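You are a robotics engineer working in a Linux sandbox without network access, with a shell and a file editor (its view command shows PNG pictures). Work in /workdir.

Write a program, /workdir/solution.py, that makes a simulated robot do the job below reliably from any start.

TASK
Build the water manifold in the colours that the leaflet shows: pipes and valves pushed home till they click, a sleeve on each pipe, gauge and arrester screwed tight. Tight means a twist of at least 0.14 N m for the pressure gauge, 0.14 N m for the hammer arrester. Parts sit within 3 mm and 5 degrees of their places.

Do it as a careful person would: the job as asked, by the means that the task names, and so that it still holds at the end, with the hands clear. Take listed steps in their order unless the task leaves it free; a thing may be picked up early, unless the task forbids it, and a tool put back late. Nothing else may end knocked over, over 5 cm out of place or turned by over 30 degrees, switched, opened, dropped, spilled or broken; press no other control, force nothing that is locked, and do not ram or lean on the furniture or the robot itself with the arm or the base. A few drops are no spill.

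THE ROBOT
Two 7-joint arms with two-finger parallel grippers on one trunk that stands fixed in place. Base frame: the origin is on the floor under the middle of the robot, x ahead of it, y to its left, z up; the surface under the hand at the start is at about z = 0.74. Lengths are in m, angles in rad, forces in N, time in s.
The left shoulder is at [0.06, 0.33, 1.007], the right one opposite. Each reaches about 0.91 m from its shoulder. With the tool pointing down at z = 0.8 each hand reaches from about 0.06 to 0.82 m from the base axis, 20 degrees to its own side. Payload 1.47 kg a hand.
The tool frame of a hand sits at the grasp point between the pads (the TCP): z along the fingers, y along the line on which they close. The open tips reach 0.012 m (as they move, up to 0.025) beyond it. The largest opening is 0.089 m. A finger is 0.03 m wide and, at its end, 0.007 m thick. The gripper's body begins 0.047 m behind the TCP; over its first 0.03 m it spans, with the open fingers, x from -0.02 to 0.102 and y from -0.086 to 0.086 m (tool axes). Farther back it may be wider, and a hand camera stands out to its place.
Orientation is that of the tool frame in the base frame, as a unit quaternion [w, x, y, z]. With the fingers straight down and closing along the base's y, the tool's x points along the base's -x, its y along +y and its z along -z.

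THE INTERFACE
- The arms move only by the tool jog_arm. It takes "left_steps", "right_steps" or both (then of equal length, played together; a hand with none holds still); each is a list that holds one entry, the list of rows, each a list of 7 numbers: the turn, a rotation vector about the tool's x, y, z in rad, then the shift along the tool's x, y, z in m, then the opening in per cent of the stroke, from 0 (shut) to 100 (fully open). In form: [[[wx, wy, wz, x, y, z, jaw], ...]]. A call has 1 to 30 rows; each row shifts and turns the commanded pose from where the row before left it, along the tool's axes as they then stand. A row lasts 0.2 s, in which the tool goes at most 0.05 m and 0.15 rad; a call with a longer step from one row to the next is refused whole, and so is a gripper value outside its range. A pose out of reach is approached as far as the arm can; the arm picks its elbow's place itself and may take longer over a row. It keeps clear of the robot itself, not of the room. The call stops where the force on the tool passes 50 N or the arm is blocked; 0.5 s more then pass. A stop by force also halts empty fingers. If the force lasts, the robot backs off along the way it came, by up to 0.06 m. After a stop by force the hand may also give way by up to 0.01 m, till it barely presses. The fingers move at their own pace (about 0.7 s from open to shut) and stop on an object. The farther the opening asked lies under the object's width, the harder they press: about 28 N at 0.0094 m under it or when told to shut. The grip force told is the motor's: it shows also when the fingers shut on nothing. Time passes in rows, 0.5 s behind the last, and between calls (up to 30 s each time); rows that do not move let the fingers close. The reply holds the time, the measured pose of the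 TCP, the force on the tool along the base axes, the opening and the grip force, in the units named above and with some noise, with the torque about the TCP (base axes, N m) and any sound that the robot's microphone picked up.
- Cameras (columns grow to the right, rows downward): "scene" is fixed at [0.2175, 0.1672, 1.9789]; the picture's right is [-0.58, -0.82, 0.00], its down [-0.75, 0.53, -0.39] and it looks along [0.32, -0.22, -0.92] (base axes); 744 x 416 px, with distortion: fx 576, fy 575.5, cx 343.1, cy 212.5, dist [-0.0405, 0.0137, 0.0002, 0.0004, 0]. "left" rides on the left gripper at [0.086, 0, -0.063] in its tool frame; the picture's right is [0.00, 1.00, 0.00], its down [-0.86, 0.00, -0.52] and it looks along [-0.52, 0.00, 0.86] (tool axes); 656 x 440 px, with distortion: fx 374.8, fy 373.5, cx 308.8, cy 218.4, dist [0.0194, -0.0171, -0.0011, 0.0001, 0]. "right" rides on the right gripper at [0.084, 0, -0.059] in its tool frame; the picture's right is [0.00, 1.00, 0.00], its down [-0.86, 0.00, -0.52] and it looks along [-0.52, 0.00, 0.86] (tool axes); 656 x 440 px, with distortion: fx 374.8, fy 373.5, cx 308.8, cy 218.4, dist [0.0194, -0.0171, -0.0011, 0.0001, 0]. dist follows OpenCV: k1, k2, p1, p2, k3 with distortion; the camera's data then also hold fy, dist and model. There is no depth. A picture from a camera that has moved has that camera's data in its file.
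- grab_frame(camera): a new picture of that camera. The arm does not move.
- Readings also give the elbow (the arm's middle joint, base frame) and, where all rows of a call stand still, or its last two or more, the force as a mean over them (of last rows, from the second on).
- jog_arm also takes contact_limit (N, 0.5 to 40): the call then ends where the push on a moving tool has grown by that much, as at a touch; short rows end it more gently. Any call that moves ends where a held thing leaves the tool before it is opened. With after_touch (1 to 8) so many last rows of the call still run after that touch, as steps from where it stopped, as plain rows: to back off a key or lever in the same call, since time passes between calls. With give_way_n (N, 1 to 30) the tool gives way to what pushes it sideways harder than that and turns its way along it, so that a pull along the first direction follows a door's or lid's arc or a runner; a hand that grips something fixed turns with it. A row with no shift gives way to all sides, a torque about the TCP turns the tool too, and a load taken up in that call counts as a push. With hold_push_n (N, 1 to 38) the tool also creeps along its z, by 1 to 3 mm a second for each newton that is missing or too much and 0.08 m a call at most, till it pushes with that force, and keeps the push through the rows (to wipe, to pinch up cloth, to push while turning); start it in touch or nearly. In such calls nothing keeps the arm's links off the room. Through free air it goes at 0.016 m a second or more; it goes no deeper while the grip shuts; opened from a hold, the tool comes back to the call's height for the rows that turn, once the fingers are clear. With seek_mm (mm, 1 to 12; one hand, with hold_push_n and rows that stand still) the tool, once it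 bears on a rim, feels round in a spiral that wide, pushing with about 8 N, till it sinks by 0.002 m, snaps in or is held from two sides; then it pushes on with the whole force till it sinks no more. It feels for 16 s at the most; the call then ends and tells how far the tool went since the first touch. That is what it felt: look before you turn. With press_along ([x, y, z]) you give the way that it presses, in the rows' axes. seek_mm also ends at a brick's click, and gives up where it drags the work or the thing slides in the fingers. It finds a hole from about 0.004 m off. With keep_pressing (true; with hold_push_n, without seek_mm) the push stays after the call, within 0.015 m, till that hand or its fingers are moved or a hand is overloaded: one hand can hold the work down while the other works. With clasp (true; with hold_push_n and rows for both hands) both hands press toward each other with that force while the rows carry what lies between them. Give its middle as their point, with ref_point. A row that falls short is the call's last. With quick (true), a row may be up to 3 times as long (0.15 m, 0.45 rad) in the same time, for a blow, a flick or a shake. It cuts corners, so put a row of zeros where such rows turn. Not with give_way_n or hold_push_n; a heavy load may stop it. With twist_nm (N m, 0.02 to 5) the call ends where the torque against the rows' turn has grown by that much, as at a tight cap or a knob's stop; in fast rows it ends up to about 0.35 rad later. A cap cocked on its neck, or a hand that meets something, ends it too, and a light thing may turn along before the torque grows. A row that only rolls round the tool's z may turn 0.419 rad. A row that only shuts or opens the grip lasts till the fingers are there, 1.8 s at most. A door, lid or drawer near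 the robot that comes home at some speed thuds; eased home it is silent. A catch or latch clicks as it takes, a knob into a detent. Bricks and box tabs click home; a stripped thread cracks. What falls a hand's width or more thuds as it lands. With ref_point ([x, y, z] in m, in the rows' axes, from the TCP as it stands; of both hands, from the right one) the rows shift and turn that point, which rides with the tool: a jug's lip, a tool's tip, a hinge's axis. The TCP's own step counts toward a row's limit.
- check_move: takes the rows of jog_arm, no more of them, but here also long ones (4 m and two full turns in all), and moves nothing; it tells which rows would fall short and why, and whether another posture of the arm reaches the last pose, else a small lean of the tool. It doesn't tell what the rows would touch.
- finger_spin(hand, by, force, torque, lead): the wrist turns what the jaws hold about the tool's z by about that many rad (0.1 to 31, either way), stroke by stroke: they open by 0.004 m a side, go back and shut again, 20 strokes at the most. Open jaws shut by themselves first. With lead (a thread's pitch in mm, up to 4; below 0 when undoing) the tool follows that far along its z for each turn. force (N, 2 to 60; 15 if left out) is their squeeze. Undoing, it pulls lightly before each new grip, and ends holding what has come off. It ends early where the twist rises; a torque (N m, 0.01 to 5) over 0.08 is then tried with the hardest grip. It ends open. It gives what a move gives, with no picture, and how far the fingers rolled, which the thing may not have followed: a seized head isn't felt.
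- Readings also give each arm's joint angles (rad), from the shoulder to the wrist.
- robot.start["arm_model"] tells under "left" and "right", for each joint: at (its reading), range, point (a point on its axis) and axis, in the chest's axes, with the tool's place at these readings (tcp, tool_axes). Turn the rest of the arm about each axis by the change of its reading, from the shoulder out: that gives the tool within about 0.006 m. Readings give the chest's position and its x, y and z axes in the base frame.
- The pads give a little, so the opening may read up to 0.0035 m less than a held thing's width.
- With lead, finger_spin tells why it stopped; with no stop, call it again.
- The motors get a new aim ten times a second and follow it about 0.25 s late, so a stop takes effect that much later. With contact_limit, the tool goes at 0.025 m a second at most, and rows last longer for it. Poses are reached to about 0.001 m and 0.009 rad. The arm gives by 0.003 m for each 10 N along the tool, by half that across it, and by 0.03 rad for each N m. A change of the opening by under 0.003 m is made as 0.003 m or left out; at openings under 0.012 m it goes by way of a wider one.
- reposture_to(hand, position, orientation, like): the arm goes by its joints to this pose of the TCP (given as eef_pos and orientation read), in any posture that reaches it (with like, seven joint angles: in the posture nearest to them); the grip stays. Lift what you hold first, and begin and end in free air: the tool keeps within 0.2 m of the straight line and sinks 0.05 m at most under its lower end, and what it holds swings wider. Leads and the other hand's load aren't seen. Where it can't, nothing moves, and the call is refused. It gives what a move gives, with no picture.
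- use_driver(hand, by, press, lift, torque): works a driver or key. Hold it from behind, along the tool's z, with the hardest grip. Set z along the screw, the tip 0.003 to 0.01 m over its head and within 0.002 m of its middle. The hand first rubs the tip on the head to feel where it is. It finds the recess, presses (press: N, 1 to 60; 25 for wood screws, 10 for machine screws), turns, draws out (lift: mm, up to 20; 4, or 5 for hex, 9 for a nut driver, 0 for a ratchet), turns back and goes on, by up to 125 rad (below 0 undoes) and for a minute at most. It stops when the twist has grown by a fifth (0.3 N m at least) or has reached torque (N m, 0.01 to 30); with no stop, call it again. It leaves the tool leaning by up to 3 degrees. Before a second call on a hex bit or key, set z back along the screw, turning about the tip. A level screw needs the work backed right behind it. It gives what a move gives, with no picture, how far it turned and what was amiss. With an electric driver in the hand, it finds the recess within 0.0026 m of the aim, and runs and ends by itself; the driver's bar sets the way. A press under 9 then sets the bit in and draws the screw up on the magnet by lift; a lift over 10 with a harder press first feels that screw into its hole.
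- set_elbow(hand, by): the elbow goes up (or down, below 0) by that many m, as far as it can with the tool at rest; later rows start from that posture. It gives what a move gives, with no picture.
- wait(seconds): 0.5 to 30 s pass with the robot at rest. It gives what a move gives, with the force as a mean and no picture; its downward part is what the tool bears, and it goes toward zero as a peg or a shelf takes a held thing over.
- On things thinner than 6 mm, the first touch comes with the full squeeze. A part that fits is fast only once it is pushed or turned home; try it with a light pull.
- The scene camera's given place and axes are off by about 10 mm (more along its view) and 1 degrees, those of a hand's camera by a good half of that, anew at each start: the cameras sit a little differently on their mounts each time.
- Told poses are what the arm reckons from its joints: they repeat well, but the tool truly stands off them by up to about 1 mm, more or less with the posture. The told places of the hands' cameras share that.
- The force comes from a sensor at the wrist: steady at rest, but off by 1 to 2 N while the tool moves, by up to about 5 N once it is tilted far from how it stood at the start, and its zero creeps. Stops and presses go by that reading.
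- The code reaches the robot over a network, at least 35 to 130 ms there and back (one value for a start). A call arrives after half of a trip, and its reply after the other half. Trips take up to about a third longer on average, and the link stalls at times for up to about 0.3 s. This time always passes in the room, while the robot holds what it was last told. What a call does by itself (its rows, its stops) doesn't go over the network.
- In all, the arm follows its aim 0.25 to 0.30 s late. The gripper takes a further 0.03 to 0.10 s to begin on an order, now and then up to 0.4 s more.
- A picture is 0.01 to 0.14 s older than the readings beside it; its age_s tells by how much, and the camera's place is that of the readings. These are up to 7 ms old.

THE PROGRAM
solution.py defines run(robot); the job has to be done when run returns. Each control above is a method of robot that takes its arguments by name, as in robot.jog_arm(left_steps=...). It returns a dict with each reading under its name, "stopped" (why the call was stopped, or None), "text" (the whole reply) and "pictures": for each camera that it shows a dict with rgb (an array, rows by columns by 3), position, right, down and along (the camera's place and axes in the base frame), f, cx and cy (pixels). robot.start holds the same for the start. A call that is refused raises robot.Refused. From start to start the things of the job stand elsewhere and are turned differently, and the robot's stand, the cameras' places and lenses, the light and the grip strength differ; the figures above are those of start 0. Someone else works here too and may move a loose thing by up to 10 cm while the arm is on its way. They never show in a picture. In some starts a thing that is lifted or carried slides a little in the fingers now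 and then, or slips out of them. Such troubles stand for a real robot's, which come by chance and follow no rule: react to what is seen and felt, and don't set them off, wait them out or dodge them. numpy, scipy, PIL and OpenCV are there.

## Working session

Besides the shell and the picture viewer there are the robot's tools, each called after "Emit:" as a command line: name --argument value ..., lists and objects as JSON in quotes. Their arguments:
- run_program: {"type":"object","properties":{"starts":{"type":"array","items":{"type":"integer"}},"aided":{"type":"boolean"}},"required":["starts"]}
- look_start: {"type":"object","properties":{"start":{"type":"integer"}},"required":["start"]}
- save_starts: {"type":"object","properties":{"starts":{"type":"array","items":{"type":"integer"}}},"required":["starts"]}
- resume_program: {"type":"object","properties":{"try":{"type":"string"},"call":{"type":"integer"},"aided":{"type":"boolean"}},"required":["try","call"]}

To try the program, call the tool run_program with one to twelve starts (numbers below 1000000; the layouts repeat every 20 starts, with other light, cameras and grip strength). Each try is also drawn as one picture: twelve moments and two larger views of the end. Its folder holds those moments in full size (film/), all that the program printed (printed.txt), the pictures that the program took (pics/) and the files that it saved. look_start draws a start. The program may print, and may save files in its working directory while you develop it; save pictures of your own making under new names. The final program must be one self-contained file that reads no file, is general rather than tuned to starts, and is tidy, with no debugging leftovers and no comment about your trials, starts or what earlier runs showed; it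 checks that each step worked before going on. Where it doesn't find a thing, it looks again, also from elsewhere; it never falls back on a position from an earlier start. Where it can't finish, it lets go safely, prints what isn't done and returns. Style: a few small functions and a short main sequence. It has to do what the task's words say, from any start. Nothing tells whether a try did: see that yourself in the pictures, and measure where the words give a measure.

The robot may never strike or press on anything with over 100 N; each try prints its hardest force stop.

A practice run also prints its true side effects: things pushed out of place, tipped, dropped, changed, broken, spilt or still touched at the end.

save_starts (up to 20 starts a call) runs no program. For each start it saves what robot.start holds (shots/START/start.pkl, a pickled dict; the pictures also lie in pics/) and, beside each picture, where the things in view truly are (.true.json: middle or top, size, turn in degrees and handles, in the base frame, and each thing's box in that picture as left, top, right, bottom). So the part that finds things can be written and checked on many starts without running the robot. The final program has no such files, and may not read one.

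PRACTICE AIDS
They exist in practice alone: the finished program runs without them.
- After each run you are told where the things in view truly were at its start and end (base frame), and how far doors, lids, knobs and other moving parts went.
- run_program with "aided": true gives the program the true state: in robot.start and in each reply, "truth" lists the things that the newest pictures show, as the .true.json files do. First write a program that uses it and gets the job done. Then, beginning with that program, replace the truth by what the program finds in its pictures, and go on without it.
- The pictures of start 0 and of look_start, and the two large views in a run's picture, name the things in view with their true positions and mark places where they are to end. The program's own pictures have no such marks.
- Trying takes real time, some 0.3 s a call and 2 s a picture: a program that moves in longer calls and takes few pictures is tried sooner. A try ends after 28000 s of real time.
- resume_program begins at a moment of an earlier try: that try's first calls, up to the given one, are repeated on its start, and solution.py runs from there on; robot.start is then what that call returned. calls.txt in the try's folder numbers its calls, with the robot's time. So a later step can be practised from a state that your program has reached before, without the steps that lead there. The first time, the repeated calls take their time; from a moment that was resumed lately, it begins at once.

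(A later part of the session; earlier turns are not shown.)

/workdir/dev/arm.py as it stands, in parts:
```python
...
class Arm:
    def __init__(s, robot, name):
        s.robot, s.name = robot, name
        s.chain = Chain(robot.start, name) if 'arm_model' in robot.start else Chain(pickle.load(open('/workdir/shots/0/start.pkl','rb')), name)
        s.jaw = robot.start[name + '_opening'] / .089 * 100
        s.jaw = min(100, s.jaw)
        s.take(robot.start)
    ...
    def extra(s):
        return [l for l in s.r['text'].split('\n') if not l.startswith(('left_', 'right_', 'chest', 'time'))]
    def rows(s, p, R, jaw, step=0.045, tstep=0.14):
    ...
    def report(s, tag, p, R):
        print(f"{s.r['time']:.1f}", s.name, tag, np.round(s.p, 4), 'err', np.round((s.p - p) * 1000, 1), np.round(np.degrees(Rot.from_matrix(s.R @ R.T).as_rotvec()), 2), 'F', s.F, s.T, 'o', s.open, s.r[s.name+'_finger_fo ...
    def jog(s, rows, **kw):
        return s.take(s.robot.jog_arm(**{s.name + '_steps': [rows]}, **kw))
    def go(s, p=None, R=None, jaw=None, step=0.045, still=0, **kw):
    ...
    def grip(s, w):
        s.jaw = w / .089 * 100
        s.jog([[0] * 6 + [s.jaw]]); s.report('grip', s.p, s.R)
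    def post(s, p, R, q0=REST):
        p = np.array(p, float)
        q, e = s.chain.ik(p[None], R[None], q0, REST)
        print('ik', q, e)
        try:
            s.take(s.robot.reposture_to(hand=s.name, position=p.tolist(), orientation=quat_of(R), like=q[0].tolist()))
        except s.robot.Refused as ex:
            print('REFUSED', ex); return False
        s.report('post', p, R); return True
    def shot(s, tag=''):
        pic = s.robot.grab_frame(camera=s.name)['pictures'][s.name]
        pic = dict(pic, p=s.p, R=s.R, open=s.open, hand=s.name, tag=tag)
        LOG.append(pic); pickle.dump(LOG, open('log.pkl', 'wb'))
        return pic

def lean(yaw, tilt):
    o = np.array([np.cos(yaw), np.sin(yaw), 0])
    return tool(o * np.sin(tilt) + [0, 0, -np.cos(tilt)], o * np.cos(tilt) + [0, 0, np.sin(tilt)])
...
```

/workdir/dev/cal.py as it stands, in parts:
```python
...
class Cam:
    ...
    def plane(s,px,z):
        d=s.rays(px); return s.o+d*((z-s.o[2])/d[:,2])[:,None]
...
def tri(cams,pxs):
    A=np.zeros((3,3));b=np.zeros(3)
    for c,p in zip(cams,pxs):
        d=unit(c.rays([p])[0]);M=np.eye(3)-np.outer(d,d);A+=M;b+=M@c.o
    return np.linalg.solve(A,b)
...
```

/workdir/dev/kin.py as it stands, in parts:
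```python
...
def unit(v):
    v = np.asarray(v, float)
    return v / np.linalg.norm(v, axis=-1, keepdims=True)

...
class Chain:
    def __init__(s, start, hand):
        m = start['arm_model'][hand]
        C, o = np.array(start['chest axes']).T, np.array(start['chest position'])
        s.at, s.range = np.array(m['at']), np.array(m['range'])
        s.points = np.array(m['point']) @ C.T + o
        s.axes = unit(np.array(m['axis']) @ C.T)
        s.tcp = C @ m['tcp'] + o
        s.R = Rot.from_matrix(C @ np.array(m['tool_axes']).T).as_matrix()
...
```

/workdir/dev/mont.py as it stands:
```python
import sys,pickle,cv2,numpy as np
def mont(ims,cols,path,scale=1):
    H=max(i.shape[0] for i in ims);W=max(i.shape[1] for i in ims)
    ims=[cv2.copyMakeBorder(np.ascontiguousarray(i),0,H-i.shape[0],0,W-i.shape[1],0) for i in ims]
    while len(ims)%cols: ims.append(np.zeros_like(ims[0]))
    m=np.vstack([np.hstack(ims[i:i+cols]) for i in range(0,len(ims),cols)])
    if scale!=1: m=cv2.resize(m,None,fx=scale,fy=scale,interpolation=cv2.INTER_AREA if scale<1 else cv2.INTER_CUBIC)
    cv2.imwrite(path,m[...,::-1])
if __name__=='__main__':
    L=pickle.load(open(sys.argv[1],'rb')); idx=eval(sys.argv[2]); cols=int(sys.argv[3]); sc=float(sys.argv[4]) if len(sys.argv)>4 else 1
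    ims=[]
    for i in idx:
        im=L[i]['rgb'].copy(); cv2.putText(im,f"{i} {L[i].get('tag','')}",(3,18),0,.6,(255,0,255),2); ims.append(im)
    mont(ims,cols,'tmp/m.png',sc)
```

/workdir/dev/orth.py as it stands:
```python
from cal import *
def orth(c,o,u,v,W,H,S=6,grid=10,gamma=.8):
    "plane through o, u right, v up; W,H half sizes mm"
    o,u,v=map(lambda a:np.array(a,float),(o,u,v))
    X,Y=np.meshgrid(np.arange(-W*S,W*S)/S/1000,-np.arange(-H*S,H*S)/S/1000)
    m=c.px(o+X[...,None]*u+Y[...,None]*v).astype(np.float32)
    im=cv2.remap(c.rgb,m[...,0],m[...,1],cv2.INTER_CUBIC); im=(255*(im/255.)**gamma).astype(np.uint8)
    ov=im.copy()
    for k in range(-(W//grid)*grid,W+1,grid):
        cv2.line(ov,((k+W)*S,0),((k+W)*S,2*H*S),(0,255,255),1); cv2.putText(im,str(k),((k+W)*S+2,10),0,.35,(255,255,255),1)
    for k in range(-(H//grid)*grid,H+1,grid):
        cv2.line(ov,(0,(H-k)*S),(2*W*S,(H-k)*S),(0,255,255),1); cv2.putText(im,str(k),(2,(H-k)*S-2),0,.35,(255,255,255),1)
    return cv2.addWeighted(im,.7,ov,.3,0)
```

View /workdir/tmp/m1.png

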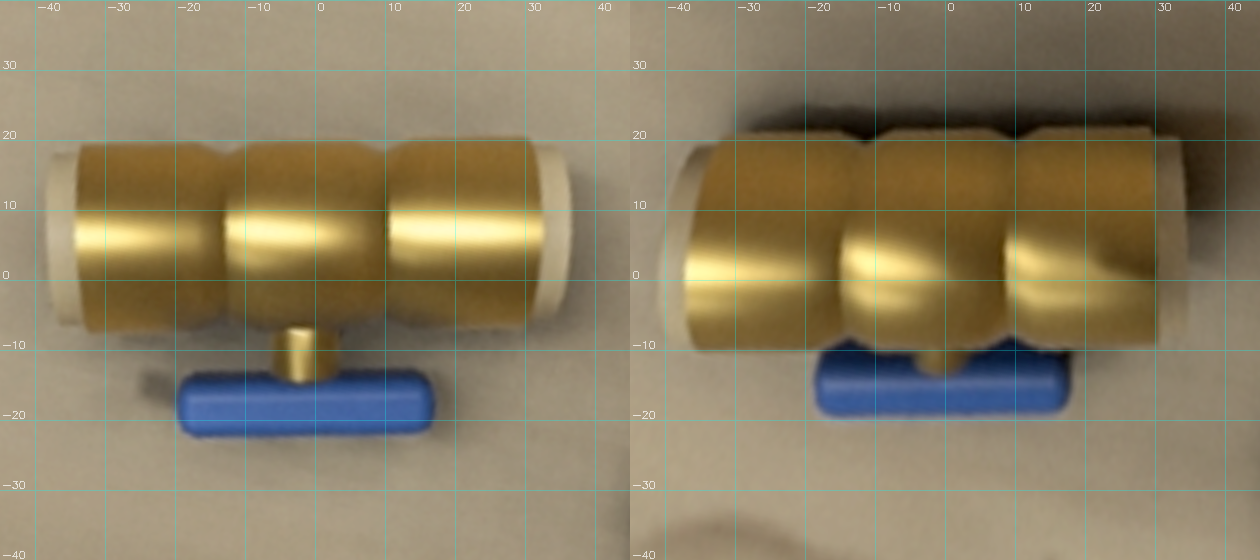

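View /workdir/tmp/m.png

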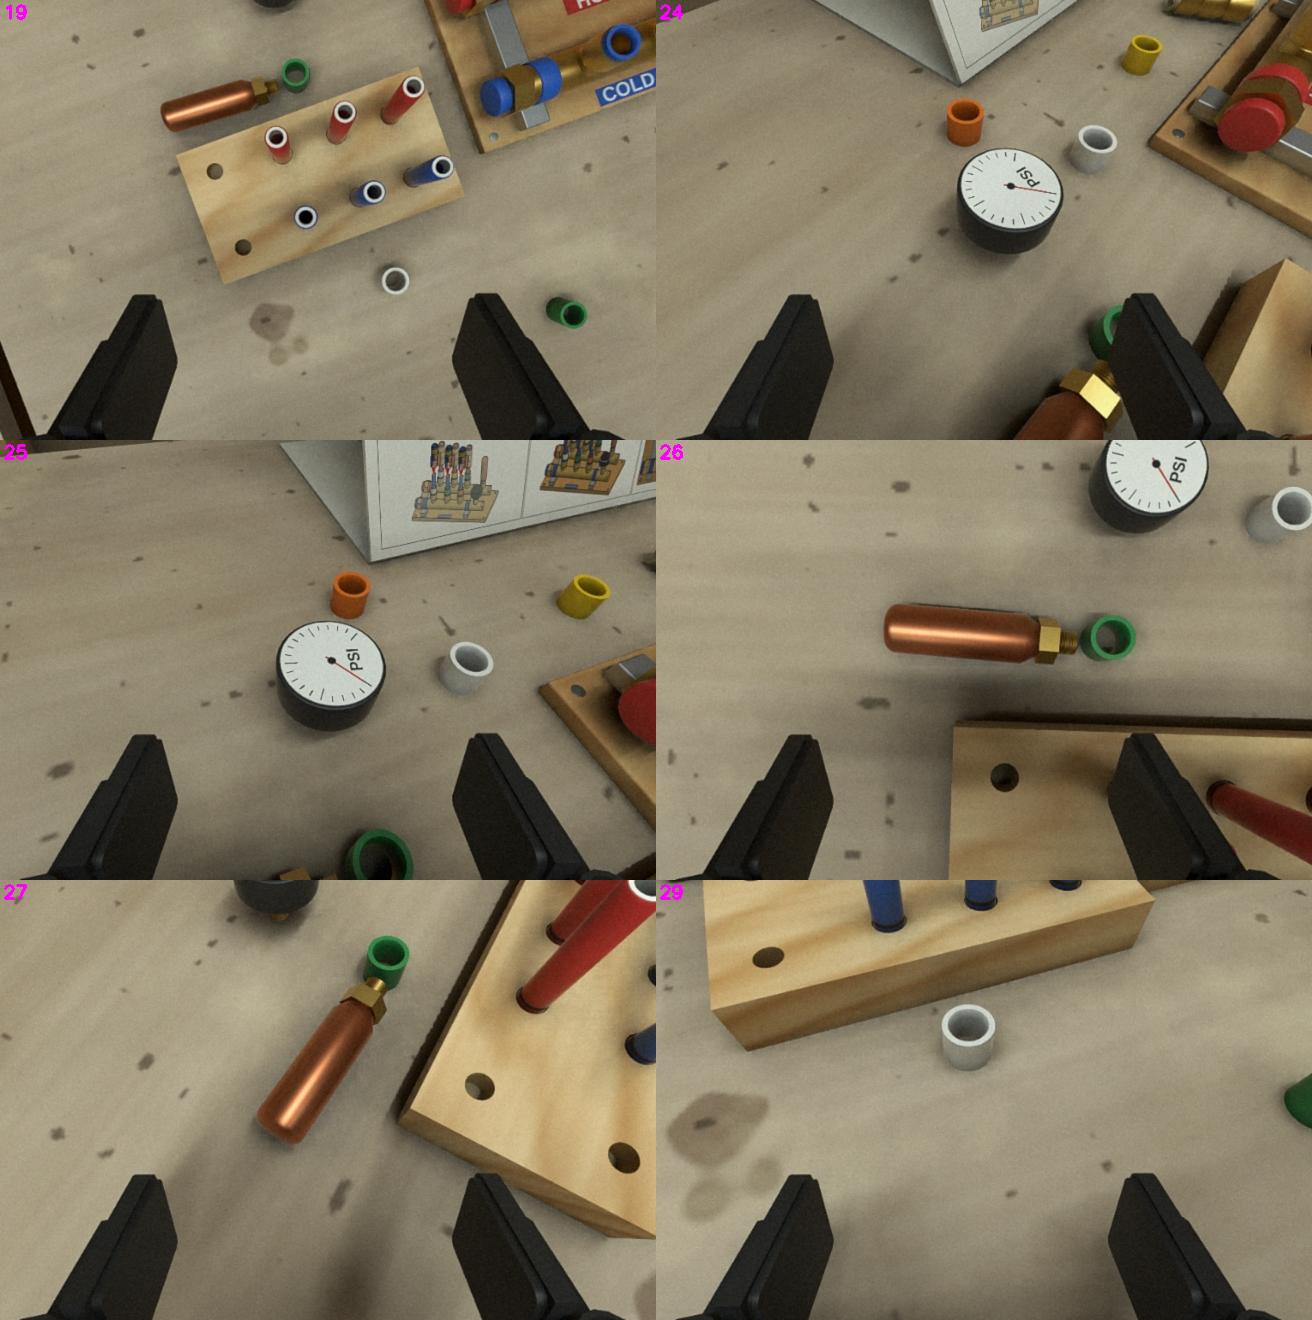

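```bash
cd /workdir; cat > tmp/t.py <<'EOF'
import sys; sys.path.insert(0,'dev')
from orth import *; from mont import mont
L=pickle.load(open('runs/004_start0/log.pkl','rb'))
fx=pickle.load(open('tmp/fx4.pkl','rb'))
C=[Cam(p,fx[p['hand']]) for p in L]
g=tri([C[23],C[22]],[(323,209),(274,15)]); print('gauge',g,tri([C[23],C[24]],[(323,209),(355,186)]))
a=C[26].plane([(229,190),(420,202)],.753); print(a)
u=unit(a[1]-a[0]); v=np.cross([0,0,1],u)
def side(c,o):
    d=o-c.o; d[2]=0; return np.cross(unit(d),[0,0,1])
print('rack',tri([C[19],C[22]],[(215,171),(199,177)]),tri([C[19],C[22]],[(243,247),(222,260)]),tri([C[19],C[22]],[(177,155),(158,158)]),tri([C[19],C[22]],[(225,283),(201,306)]),tri([C[19],C[22]],[(464,196),(497,200)]),tri([C[19],C[22]],[(306,217),(305,163)]))
g0=np.array([g[0],g[1],.74+.025]); p0=np.array([.5944,-.19,.80]); p1=np.array([.5944,-.265,.80])
mont([orth(C[26],a.mean(0),u,v,55,25,S=6),orth(C[22],g0,side(C[22],g0),[0,0,1],40,40,S=6),orth(C[8],p0,side(C[8],p0),[0,0,1],55,40,S=6),orth(C[8],p1,side(C[8],p1),[0,0,1],40,40,S=6),
orth(C[7],[.5944,-.265,.812],[0,-1,0],[1,0,0],55,25,S=6),orth(C[7],[.6844,-.19,.823],[0,-1,0],[1,0,0],55,25,S=6)],2,'tmp/m1.png')
EOF
python3 tmp/t.py
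```

```text
gauge [0.7557 0.1362 0.784 ] [0.7556 0.1366 0.7854]
[[0.6783 0.2669 0.753 ]
 [0.6746 0.1625 0.753 ]]
rack [0.6184 0.2378 0.7698] [0.5506 0.2382 0.77  ] [0.6402 0.2611 0.7756] [0.5269 0.26   0.7701] [0.5268 0.0505 0.7728] [0.5563 0.18   0.8379]
```

View /workdir/tmp/m1.png

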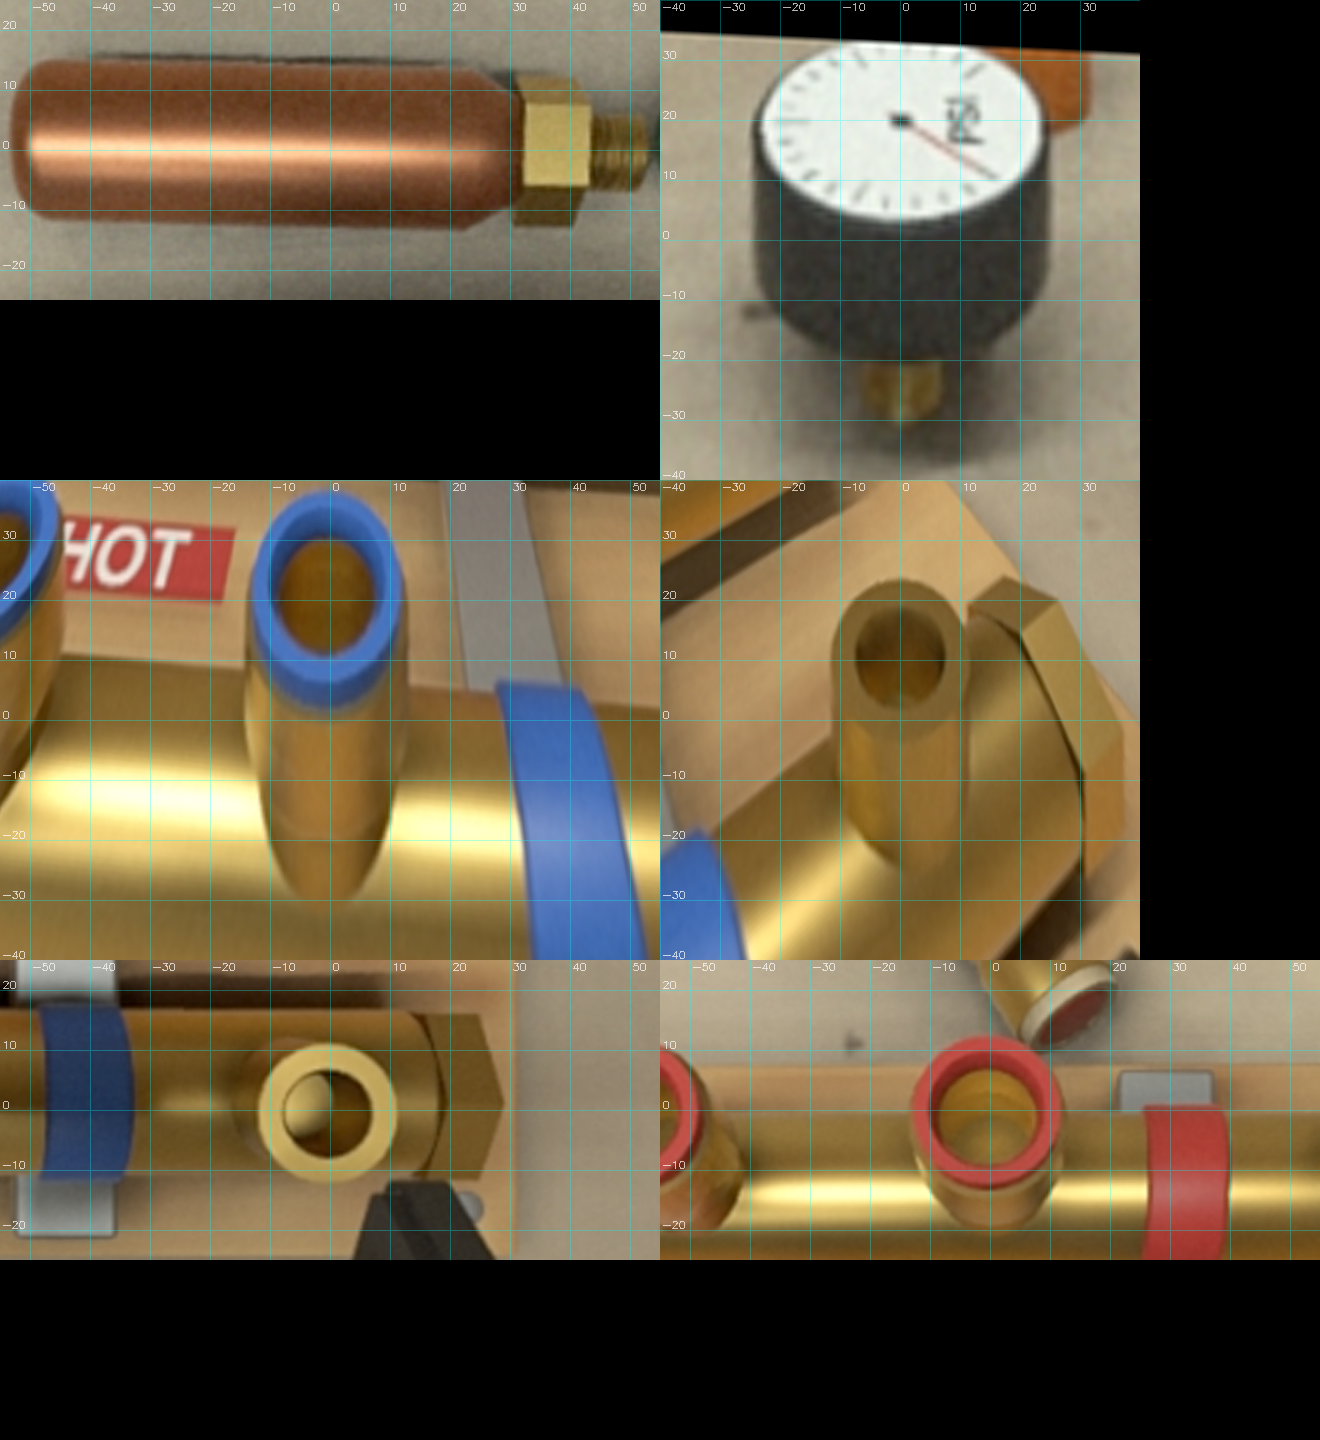

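```bash
cd /workdir
python3 - <<'EOF'
s=open('/workdir/dev/arm.py').read()
s=s.replace("if not l.startswith(('left_', 'right_', 'chest', 'time'))]","if not l.startswith(('left_', 'right_', 'chest', 'time', 'left joints', 'right joints', 'stops so'))]")
s=s.replace("np.round(s.q, 2), s.r['stopped'], s.extra())","np.round(s.q, 1) if tag=='post' else '', s.extra() or '')").replace("        print('ik', q, e)\n","        if e[0] > 1e-3: print('ik', q, e)\n")
s=s.replace("Chain(pickle.load(open('/workdir/shots/0/start.pkl','rb')), name)","None")
s+='''
def low(R):
    "how far the finger tips reach below the TCP"
    return max(-(R @ [x, 0, .024])[2] for x in (-.015, .015))
def push(A, n, seek=None, rows=10, **kw):
    if seek: kw['seek_mm'] = seek
    A.jog([[0] * 6 + [A.jaw]] * rows, hold_push_n=n, press_along=(A.R.T @ [0, 0, -1]).tolist(), **kw); A.report('push', A.p, A.R)
def truth(r, name):
    print([(t['centre'], t['yaw'], t['tilt']) for t in r.get('truth', []) if name in t['name']])
UP = np.array([0, 0, 1.])
'''
open('/workdir/dev/arm.py','w').write(s)
EOF
cat dev/kin.py dev/arm.py > solution.py; cat >> solution.py <<'EOF'

def run(robot):
    A = Arm(robot, 'right')
    d = np.radians
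    port = np.array([.5944, -.070, .823])
    R = lean(d(30), d(20)); pipe = np.array([.557, .083, .838])
    A.post(pipe + .12 * UP, R); A.grip(.034)
    A.go(pipe - .005 * UP); A.shot('pre'); A.grip(0); A.go(pipe + .1 * UP); A.shot('held')
    R = lean(d(20), d(20))
    A.post(port + [0, 0, .085 + .03], R); A.go(port + [0, 0, .085 + .004]); A.shot('over')
    A.go(A.p - .03 * UP, step=.004, contact_limit=6); A.shot()
    push(A, 30); A.shot(); push(A, 36); 
    A.go(A.p + .004 * UP, step=.002, still=3)
    A.grip(.034); A.go(A.p + .08 * UP); A.shot('pipe in')
    truth(robot.grab_frame(camera='scene'), 'pipe')
    # sleeve
    R = lean(d(40), d(15)); s = np.array([.396, -.010, .74])
    A.post(s + .2 * UP, R); A.grip(.045); h = low(R) + .002
    A.go(s + h * UP); A.shot('sl'); A.grip(0); A.go(s + .2 * UP); A.shot('held')
    A.post([.5944, -.070, .93 + h], lean(d(25), d(15))); A.go([.5944, -.070, .90 + h]); A.shot('over')
    A.go(A.p - .06 * UP, step=.005, contact_limit=4); A.shot()
    A.grip(.034); A.go(A.p + .1 * UP); A.shot('sleeve on')
    truth(robot.grab_frame(camera='scene'), 'sleeve')
    # valve
    v = np.array([.454, -.313, .74]); R = lean(d(-77), d(45)); h = low(R) + .002
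    corner = R @ [-.015, 0, .022]; corner[2] = 0
    g = v - corner + h * UP
    A.post(g + .15 * UP, R); A.grip(.06); A.go(g); A.shot('valve'); A.grip(0); A.shot('grip'); A.go(g + .15 * UP); A.shot('held')
    truth(robot.grab_frame(camera='scene'), 'valve')
    rel = R.T @ (v + .0135 * UP - g)
    R2 = lean(d(-100), d(-45)); g2 = np.array([.42, -.2, .775]) - R2 @ rel
    A.post(g2 + .12 * UP, R2); A.shot('turned'); A.go(g2 + .006 * UP); A.go(g2 - .005 * UP, step=.002, contact_limit=3); A.shot('down')
    A.grip(.06); A.go(A.p + .1 * UP); A.shot('stood')
    truth(robot.grab_frame(camera='scene'), 'valve')
EOF
```

```text
(no output)
```

Emit:
run_program --starts '[0]' --aided true

```text
start 0: the program ran to its end; ended at 62 s after 54 calls; force stops 0; side effects: none; picture: runs/005_start0/film.png
truly, at the start (base frame, m): marker sleeve middle [0.749, 0.05, 0.75], turned 14.0 degrees; marker sleeve middle [0.396, -0.01, 0.75], turned -22.0 degrees; marker sleeve middle [0.823, 0.088, 0.75], turned -155.0 degrees; marker sleeve middle [0.478, 0.125, 0.75], turned 135.0 degrees; marker sleeve middle [0.773, -0.068, 0.75], turned 179.0 degrees; marker sleeve middle [0.677, 0.144, 0.75], turned -56.0 degrees; pipe stub middle [0.557, 0.179, 0.793], turned -90.0 degrees; pipe stub middle [0.557, 0.131, 0.793], turned -90.0 degrees; pipe stub middle [0.557, 0.083, 0.793], turned -90.0 degrees; pipe stub middle [0.613, 0.179, 0.793], turned -90.0 degrees; pipe stub middle [0.613, 0.131, 0.793], turned -90.0 degrees; pipe stub middle [0.613, 0.083, 0.793], turned -90.0 degrees; shut-off valve middle [0.441, -0.405, 0.751], turned 2.0 degrees; shut-off valve middle [0.609, -0.52, 0.751], turned -158.0 degrees; shut-off valve middle [0.454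, -0.313, 0.751], turned -167.0 degrees; shut-off valve middle [0.768, -0.196, 0.751], turned -58.0 degrees
truly, at the end (base frame, m): marker sleeve middle [0.749, 0.05, 0.75], turned 14.0 degrees; marker sleeve middle [0.417, 0.007, 0.75], turned -4.0 degrees; marker sleeve middle [0.823, 0.088, 0.75], turned -155.0 degrees; marker sleeve middle [0.478, 0.125, 0.75], turned 135.0 degrees; marker sleeve middle [0.773, -0.068, 0.75], turned 179.0 degrees; marker sleeve middle [0.677, 0.144, 0.75], turned -56.0 degrees; pipe stub middle [0.557, 0.179, 0.793], turned -90.0 degrees; pipe stub middle [0.557, 0.131, 0.793], turned -90.0 degrees; pipe stub middle [0.595, -0.07, 0.846], turned -101.0 degrees; pipe stub middle [0.613, 0.179, 0.793], turned -90.0 degrees; pipe stub middle [0.613, 0.131, 0.793], turned -90.0 degrees; pipe stub middle [0.613, 0.083, 0.793], turned -90.0 degrees; shut-off valve middle [0.609, -0.52, 0.751], turned -158.0 degrees; shut-off valve middle [0.422, -0.198, 0.775], turned -115.0 degrees; shut-off valve middle [0.768, -0.196, 0.751], turned -58.0 degrees; shut-off valve middle [0.617, -0.41, 0.751], turned 120.0 degrees
.22  0.01] F [-0.4 -0.7  0.6] [0.03 0.07 0.01] o 0.0 22.0  ["stopped in row 5 (right hand): the force on the tool changed by as much as was asked; the commanded pose now lies on the row's line, as far along as the tool got"]
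41.3 right grip [ 0.5953 -0.0698  0.9175] err [0. 0. 0.] [0. 0. 0.] F [ 0.3 -0.2 -0.1] [0.04 0.04 0.  ] o 0.0339 0.0  
42.5 right go [ 0.5947 -0.0707  1.0164] err [-0.6 -0.9 -1.1] [0. 0. 0.] F [ 0.2  0.  -0.3] [ 0.01  0.03 -0.02] o 0.0339 0.0  
[([0.749, 0.05, 0.75], 14.0, 0), ([0.417, 0.007, 0.75], -4.0, 0), ([0.823, 0.088, 0.75], -155.0, 0), ([0.478, 0.125, 0.75], 135.0, 0), ([0.773, -0.068, 0.75], 179.0, 0), ([0.677, 0.144, 0.75], -56.0, 0)]
46.0 right post [ 0.4524 -0.3084  0.9197] err [-0.5 -0.2  0.1] [0.22 0.08 0.08] F [0.4 0.  0.1] [ 0.    0.06 -0.01] o 0.0339 0.1 [ 0.3 -0.1  0.1  2.4 -0.8  1.2  2.3] 
47.2 right grip [ 0.4525 -0.3082  0.9196] err [0. 0. 0.] [0. 0. 0.] F [ 0.4 -0.2 -0.2] [ 0.    0.05 -0.01] o 0.0602 0.1  
48.8 right go [ 0.4533 -0.3088  0.7693] err [ 0.4 -0.6 -0.3] [-0.18 -0.05 -0.07] F [ 0.2 -0.1  0.2] [0.02 0.04 0.02] o 0.0602 0.0  
50.6 right grip [ 0.4529 -0.3087  0.7697] err [0. 0. 0.] [0. 0. 0.] F [ 0.1 -0.1  0.2] [0.02 0.04 0.01] o 0.0429 27.4  
52.4 right go [ 0.4529 -0.3079  0.9202] err [0.  0.3 0.6] [-0.08  0.07 -0.03] F [ 0.3  0.1 -1.2] [-0.03  0.05  0.  ] o 0.0429 27.5  
[([0.441, -0.405, 0.751], 2.0, 90), ([0.609, -0.52, 0.751], -158.0, 90), ([0.455, -0.312, 0.902], -167.0, 90), ([0.768, -0.196, 0.751], -58.0, 90)]
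55.7 right post [ 0.4171 -0.2158  0.9004] err [-0.1  0.   0.5] [ 0.05 -0.06 -0.03] F [ 0.1 -0.2 -1.2] [ 0.01  0.02 -0.03] o 0.0429 27.7 [-0.  -0.2 -0.   2.6  1.   1.   1. ] 
57.0 right go [ 0.4174 -0.2166  0.7853] err [ 0.2 -0.8 -0.6] [-0.09 -0.13  0.12] F [ 0.7 -0.3 -1.2] [0.02 0.07 0.03] o 0.0429 27.7  
59.0 right go [ 0.417  -0.2159  0.7781] err [-0.2 -0.1  3.2] [-0.06  0.14 -0.12] F [ 0.5 -0.8  0.6] [0.   0.09 0.04] o 0.0429 28.0  ["stopped in row 6 (right hand): the force on the tool changed by as much as was asked; the commanded pose now lies on the row's line, as far along as the tool got"]
60.1 right grip [ 0.417  -0.2159  0.7781] err [0. 0. 0.] [0. 0. 0.] F [ 0.4 -0.2  0.2] [0.01 0.04 0.01] o 0.0602 0.2  
61.4 right go [ 0.4168 -0.216   0.8777] err [-0.2 -0.1 -0.4] [-0.03 -0.03  0.08] F [0.2 0.2 0.1] [-0.02  0.02 -0.03] o 0.0602 0.1  
[([0.609, -0.52, 0.751], -158.0, 90), ([0.422, -0.198, 0.775], -115.0, 0), ([0.768, -0.196, 0.751], -58.0, 90), ([0.617, -0.41, 0.751], 120.0, 90)]
```

```bash
cd /workdir; cut -c1-420 runs/005*/printed.txt | head -34;  python3 dev/mont.py runs/005_start0/log.pkl "range(len(L))" 4 .6
```

```text
3.5 right post [0.557  0.0832 0.9582] err [0.  0.2 0.2] [-0.12 -0.07  0.11] F [0.2 0.  0.2] [ 0.01  0.03 -0.01] o 0.089 0.1 [ 0.5  0.4  0.2  1.7 -0.2  0.7  0.3] 
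4.7 right grip [0.5569 0.0829 0.9577] err [0. 0. 0.] [0. 0. 0.] F [-0.1 -0.1  0.1] [0.02 0.   0.  ] o 0.0339 0.2  
6.0 right go [0.5569 0.0839 0.834 ] err [-0.1  0.9  1. ] [ 0.03 -0.11 -0.01] F [-0.5  0.1  0.1] [ 0.01 -0.04  0.  ] o 0.0339 0.1  
7.3 right grip [0.5568 0.0834 0.8334] err [0. 0. 0.] [0. 0. 0.] F [ 0.3 -0.3  0. ] [0.05 0.05 0.01] o 0.0157 28.3  
8.5 right go [0.5569 0.0823 0.9376] err [-0.1 -0.7 -0.4] [-0.03  0.11  0.01] F [ 0.5 -0.5 -0.1] [0.07 0.08 0.03] o 0.0157 28.0  
10.5 right post [ 0.5939 -0.0691  0.9376] err [-0.5  0.9 -0.4] [-0.04  0.23 -0.11] F [ 0.3 -0.3 -0.1] [0.04 0.05 0.01] o 0.0157 28.3 [ 0.3  0.2  0.2  2.  -0.1  0.6  0.2] 
12.1 right go [ 0.5946 -0.0709  0.913 ] err [ 0.2 -0.9  1. ] [0. 0. 0.] F [ 0.  -0.1  0.2] [ 0.03  0.02 -0.01] o 0.0157 27.7  
14.6 right go [ 0.5948 -0.0705  0.8879] err [0.2 0.4 4.9] [ 0.48 -0.14  0.07] F [-0.1  0.8  1.4] [0.07 0.05 0.  ] o 0.0157 27.6  ["stopped in row 8 (right hand): the force on the tool changed by as much as was asked; the commanded pose now lies on the row's line, as far along as the tool got"]
17.3 right push [ 0.5962 -0.069   0.887 ] err [0. 0. 0.] [0. 0. 0.] F [-11.1  -4.4  30.8] [-0.03  0.47  0.02] o 0.0157 28.0  
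20.1 right push [ 0.5971 -0.0685  0.8807] err [0. 0. 0.] [0. 0. 0.] F [-7.4 -2.2 27. ] [-0.04  0.25  0.09] o 0.0157 28.0  ['heard: snap']
21.9 right go [ 0.5971 -0.0685  0.8797] err [ 0.  0. -5.] [ 0.13 -0.09  0.02] F [-5.3 -0.1 20.5] [ 0.03  0.08 -0.01] o 0.0157 28.1  
24.2 right grip [ 0.5966 -0.0687  0.8797] err [0. 0. 0.] [0. 0. 0.] F [ 0.1 -0.4  0. ] [0.06 0.02 0.01] o 0.0336 0.0  
25.2 right go [ 0.5963 -0.0703  0.9426] err [ -0.3  -1.6 -17.1] [-0.72  1.19 -0.45] F [ 0.4 -0.1 -0.7] [0.01 0.06 0.  ] o 0.0336 0.0  
[([0.557, 0.179, 0.793], -90.0, 0), ([0.557, 0.131, 0.793], -90.0, 0), ([0.595, -0.07, 0.846], -101.0, 0), ([0.613, 0.179, 0.793], -90.0, 0), ([0.613, 0.131, 0.793], -90.0, 0), ([0.613, 0.083, 0.793], -90.0, 0)]
27.5 right post [ 0.397  -0.0097  0.9404] err [1.  0.3 0.4] [-0.12  0.03  0.22] F [ 0.5 -0.2  0.1] [0.04 0.08 0.  ] o 0.0336 0.0 [ 0.4 -0.2  0.3  2.4  0.1  0.7  0. ] 
29.3 right grip [ 0.3965 -0.0106  0.9402] err [0. 0. 0.] [0. 0. 0.] F [0.5 0.  0. ] [ 0.01  0.08 -0.01] o 0.0445 0.1  
30.7 right go [ 0.3969 -0.0038  0.7767] err [0.9 6.2 7.6] [ 0.97 -0.39  0.21] F [0.  3.5 9.6] [ 0.03  0.15 -0.04] o 0.0464 2.5  
32.9 right grip [ 0.3948 -0.0077  0.7809] err [0. 0. 0.] [0. 0. 0.] F [-8.9 -8.8 26.5] [0.22 0.05 0.1 ] o 0.0198 26.0  
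34.1 right go [ 0.397  -0.0099  0.848 ] err [  1.    0.1 -92. ] [-0.6   0.78 -0.4 ] F [ 0.1 -0.2  0.1] [0.03 0.02 0.  ] o 0.0 20.4  ['stopped in row 3 (right hand): the held thing left the tool; the commanded pose is now the measured one']
36.7 right post [ 0.5937 -0.0696  0.9589] err [-0.7  0.4 -0.2] [-0.14  0.02 -0.08] F [ 0.2 -0.4  0.2] [0.06 0.06 0.01] o 0.0 21.0 [ 0.2  0.2  0.2  1.8 -0.1  0.8  0.1] 
37.5 right go [ 0.595  -0.0691  0.9312] err [0.6 0.9 2.1] [ 0.02 -0.11 -0.  ] F [ 0.7 -0.4  1. ] [0.06 0.13 0.01] o 0.0 21.0  
39.1 right go [ 0.5943 -0.0692  0.9173] err [-0.7 -0.1 46.1] [-0.05  0.22  0.01] F [-0.4 -0.7  0.6] [0.03 0.07 0.01] o 0.0 22.0  ["stopped in row 5 (right hand): the force on the tool changed by as much as was asked; the commanded pose now lies on the row's line, as far along as the tool got"]
41.3 right grip [ 0.5953 -0.0698  0.9175] err [0. 0. 0.] [0. 0. 0.] F [ 0.3 -0.2 -0.1] [0.04 0.04 0.  ] o 0.0339 0.0  
42.5 right go [ 0.5947 -0.0707  1.0164] err [-0.6 -0.9 -1.1] [0. 0. 0.] F [ 0.2  0.  -0.3] [ 0.01  0.03 -0.02] o 0.0339 0.0  
[([0.749, 0.05, 0.75], 14.0, 0), ([0.417, 0.007, 0.75], -4.0, 0), ([0.823, 0.088, 0.75], -155.0, 0), ([0.478, 0.125, 0.75], 135.0, 0), ([0.773, -0.068, 0.75], 179.0, 0), ([0.677, 0.144, 0.75], -56.0, 0)]
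46.0 right post [ 0.4524 -0.3084  0.9197] err [-0.5 -0.2  0.1] [0.22 0.08 0.08] F [0.4 0.  0.1] [ 0.    0.06 -0.01] o 0.0339 0.1 [ 0.3 -0.1  0.1  2.4 -0.8  1.2  2.3] 
47.2 right grip [ 0.4525 -0.3082  0.9196] err [0. 0. 0.] [0. 0. 0.] F [ 0.4 -0.2 -0.2] [ 0.    0.05 -0.01] o 0.0602 0.1  
48.8 right go [ 0.4533 -0.3088  0.7693] err [ 0.4 -0.6 -0.3] [-0.18 -0.05 -0.07] F [ 0.2 -0.1  0.2] [0.02 0.04 0.02] o 0.0602 0.0  
50.6 right grip [ 0.4529 -0.3087  0.7697] err [0. 0. 0.] [0. 0. 0.] F [ 0.1 -0.1  0.2] [0.02 0.04 0.01] o 0.0429 27.4  
52.4 right go [ 0.4529 -0.3079  0.9202] err [0.  0.3 0.6] [-0.08  0.07 -0.03] F [ 0.3  0.1 -1.2] [-0.03  0.05  0.  ] o 0.0429 27.5  
[([0.441, -0.405, 0.751], 2.0, 90), ([0.609, -0.52, 0.751], -158.0, 90), ([0.455, -0.312, 0.902], -167.0, 90), ([0.768, -0.196, 0.751], -58.0, 90)]
55.7 right post [ 0.4171 -0.2158  0.9004] err [-0.1  0.   0.5] [ 0.05 -0.06 -0.03] F [ 0.1 -0.2 -1.2] [ 0.01  0.02 -0.03] o 0.0429 27.7 [-0.  -0.2 -0.   2.6  1.   1.   1. ] 
57.0 right go [ 0.4174 -0.2166  0.7853] err [ 0.2 -0.8 -0.6] [-0.09 -0.13  0.12] F [ 0.7 -0.3 -1.2] [0.02 0.07 0.03] o 0.0429 27.7  
59.0 right go [ 0.417  -0.2159  0.7781] err [-0.2 -0.1  3.2] [-0.06  0.14 -0.12] F [ 0.5 -0.8  0.6] [0.   0.09 0.04] o 0.0429 28.0  ["stopped in row 6 (right hand): the force on the tool changed by as much as was asked; the commanded pose now lies on the row's line, as far along as the tool got"]
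```

View /workdir/tmp/m.png

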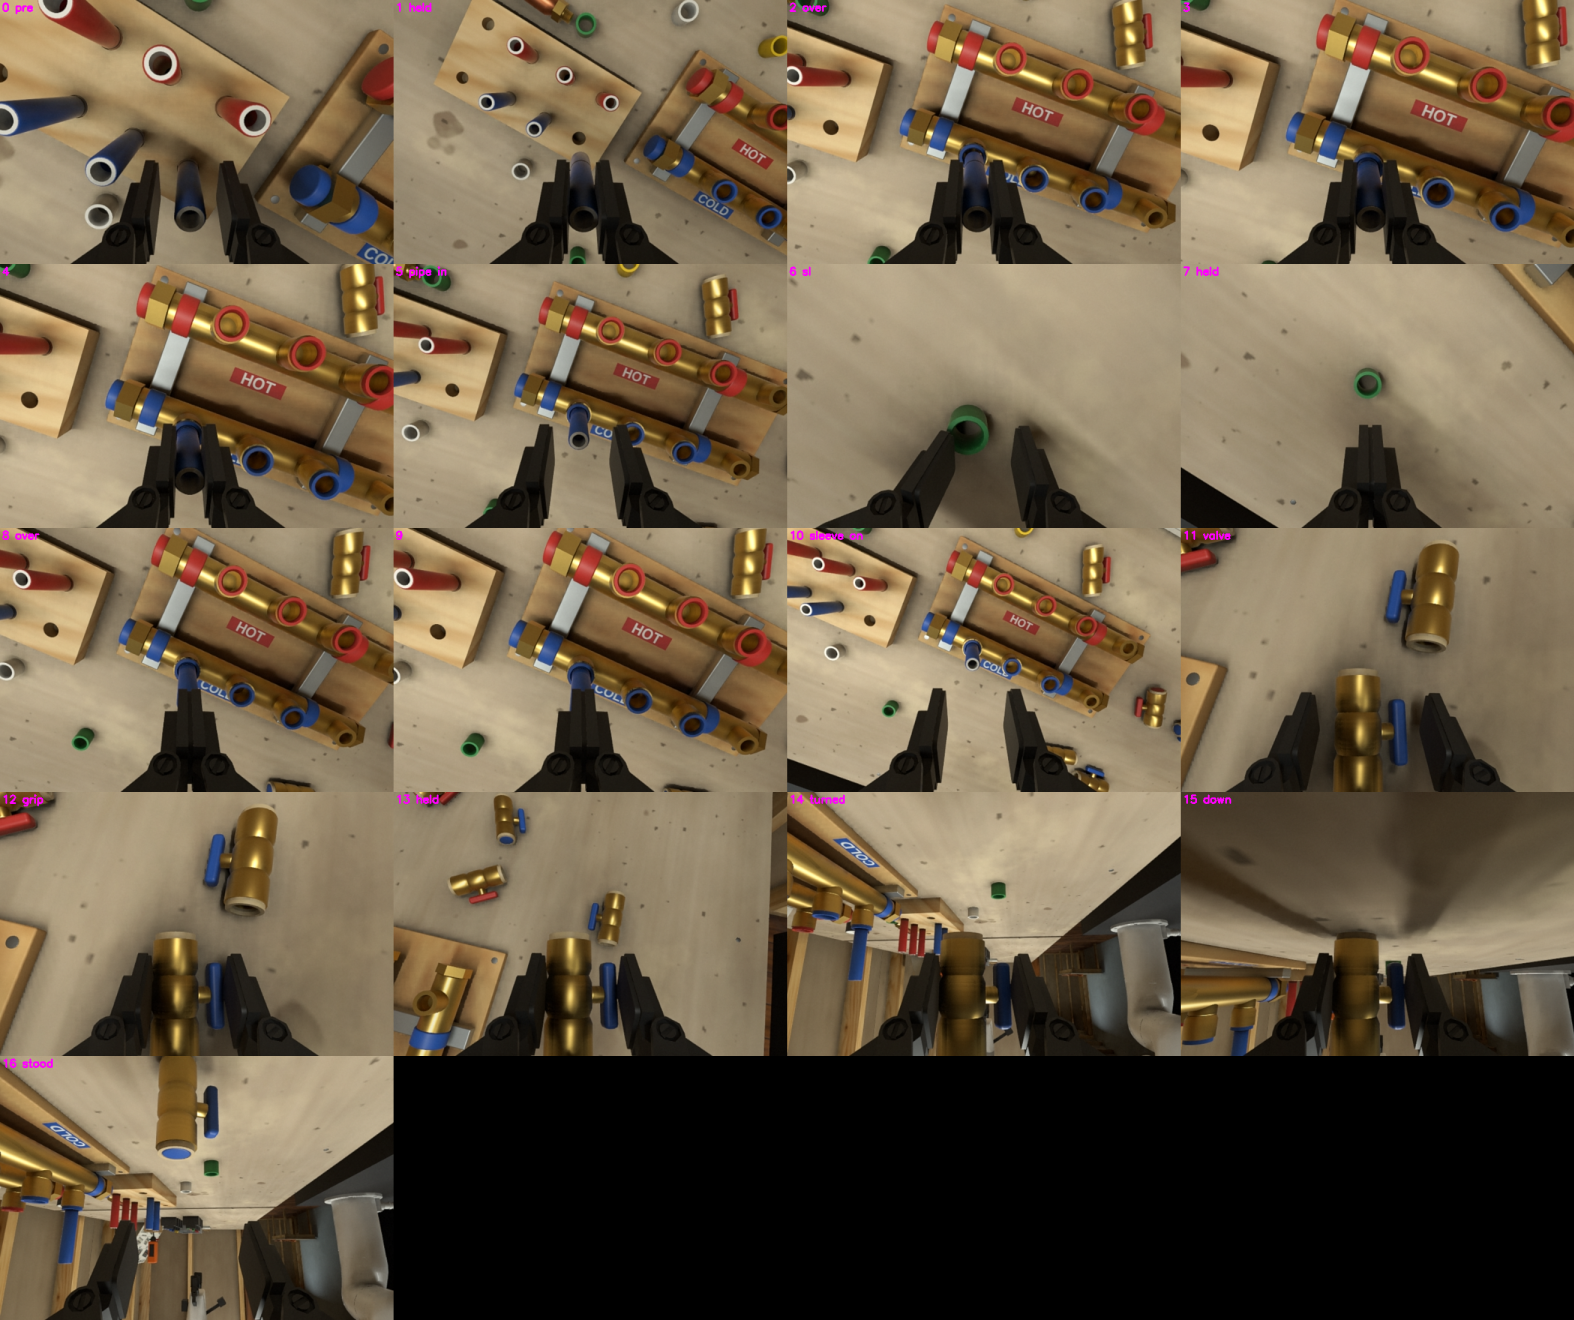

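```bash
cd /workdir; python3 - <<'EOF'
import pickle
d=pickle.load(open('shots/0/start.pkl','rb'))
open('dev/model0.py','w').write('START0 = '+repr({k:d[k] for k in ('arm_model','chest axes','chest position')})+'\n')
s=open('/workdir/dev/arm.py').read()
s=s.replace("in robot.start else None","in robot.start else Chain(START0, name)")
open('/workdir/dev/arm.py','w').write(s)
EOF
cat dev/kin.py dev/model0.py dev/arm.py > solution.py; cat >> solution.py <<'EOF'

def run(robot):
    A = Arm(robot, 'right'); B = Arm(robot, 'left')
    d = np.radians
    A.go(A.p + .12 * UP)
    R = lean(d(40), d(15)); s = np.array([.417, .007, .74])
    A.post(s + .2 * UP, R); A.grip(.045); h = low(R) + .002
    A.go(s + h * UP); A.shot('sl'); A.grip(0); A.go(s + .2 * UP); A.shot('held')
    A.post([.5948, -.070, .92 + h], lean(d(25), d(15))); A.go([.5948, -.070, .895 + h]); A.shot('over')
    A.go(A.p - .06 * UP, step=.005, contact_limit=4); A.shot()
    A.grip(.034); A.go(A.p + .12 * UP); A.shot('sleeve on')
    truth(robot.grab_frame(camera='scene'), 'sleeve')
    v = np.array([.4288, -.2012, .81]); R = lean(d(-25), d(15))
    A.post(v + .15 * UP, R); A.grip(.05); A.go(v - .012 * UP); A.shot('valve'); A.grip(0); A.go(v + .2 * UP); A.shot('held')
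    A.post([.5948, -.070, .891 + .058 + .03], lean(0, d(15))); A.go(A.p - .025 * UP); A.shot('over')
    A.go(A.p - .035 * UP, step=.004, contact_limit=8); A.shot()
    for k in range(6):
        A.jog([[0, 0, 0, *(A.R.T @ [0, 0, -.001]), 0]] * 3 + [[0] * 7] * 2); A.report('down', A.p, A.R)
        if 'snap' in A.r['text']: break
    A.go(A.p + .006 * UP); A.grip(.04); A.go(A.p + .1 * UP); A.shot('valve on')
    truth(robot.grab_frame(camera='scene'), 'valve')
    A.post([.45, -.35, 1.0], lean(0, d(20)))
    # gauge to the middle
    g = np.array([.7556, .1364, .74]); R = lean(d(-15), d(20))
    B.post(g + .25 * UP, R); B.grip(.075); B.go(g + .045 * UP); B.shot('gauge'); B.grip(0); B.go(g + .25 * UP); B.shot('held')
    B.post([.45, -.08, .99], lean(d(-45), d(20))); B.go([.45, -.08, .79]); B.go([.45, -.08, .78], step=.002, contact_limit=2.5); B.grip(.07); B.go(B.p + .15 * UP); B.shot('put')
    B.post([.45, .35, 1.0], lean(0, d(20)))
    A.post([.45, -.08, .95], lean(0, 0)); A.grip(.075); A.shot(); A.go([.45, -.08, .788]); A.shot('gauge'); A.grip(0); A.go([.45, -.08, 1.0]); A.shot('held')
    A.post([.5944, -.265, 1.0], lean(0, 0)); A.go([.5944, -.265, .812 + .048 + .005]); A.shot('over'); A.go(A.p - .025 * UP, step=.003, contact_limit=5); A.shot('touch')
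EOF
```

```text
(no output)
```

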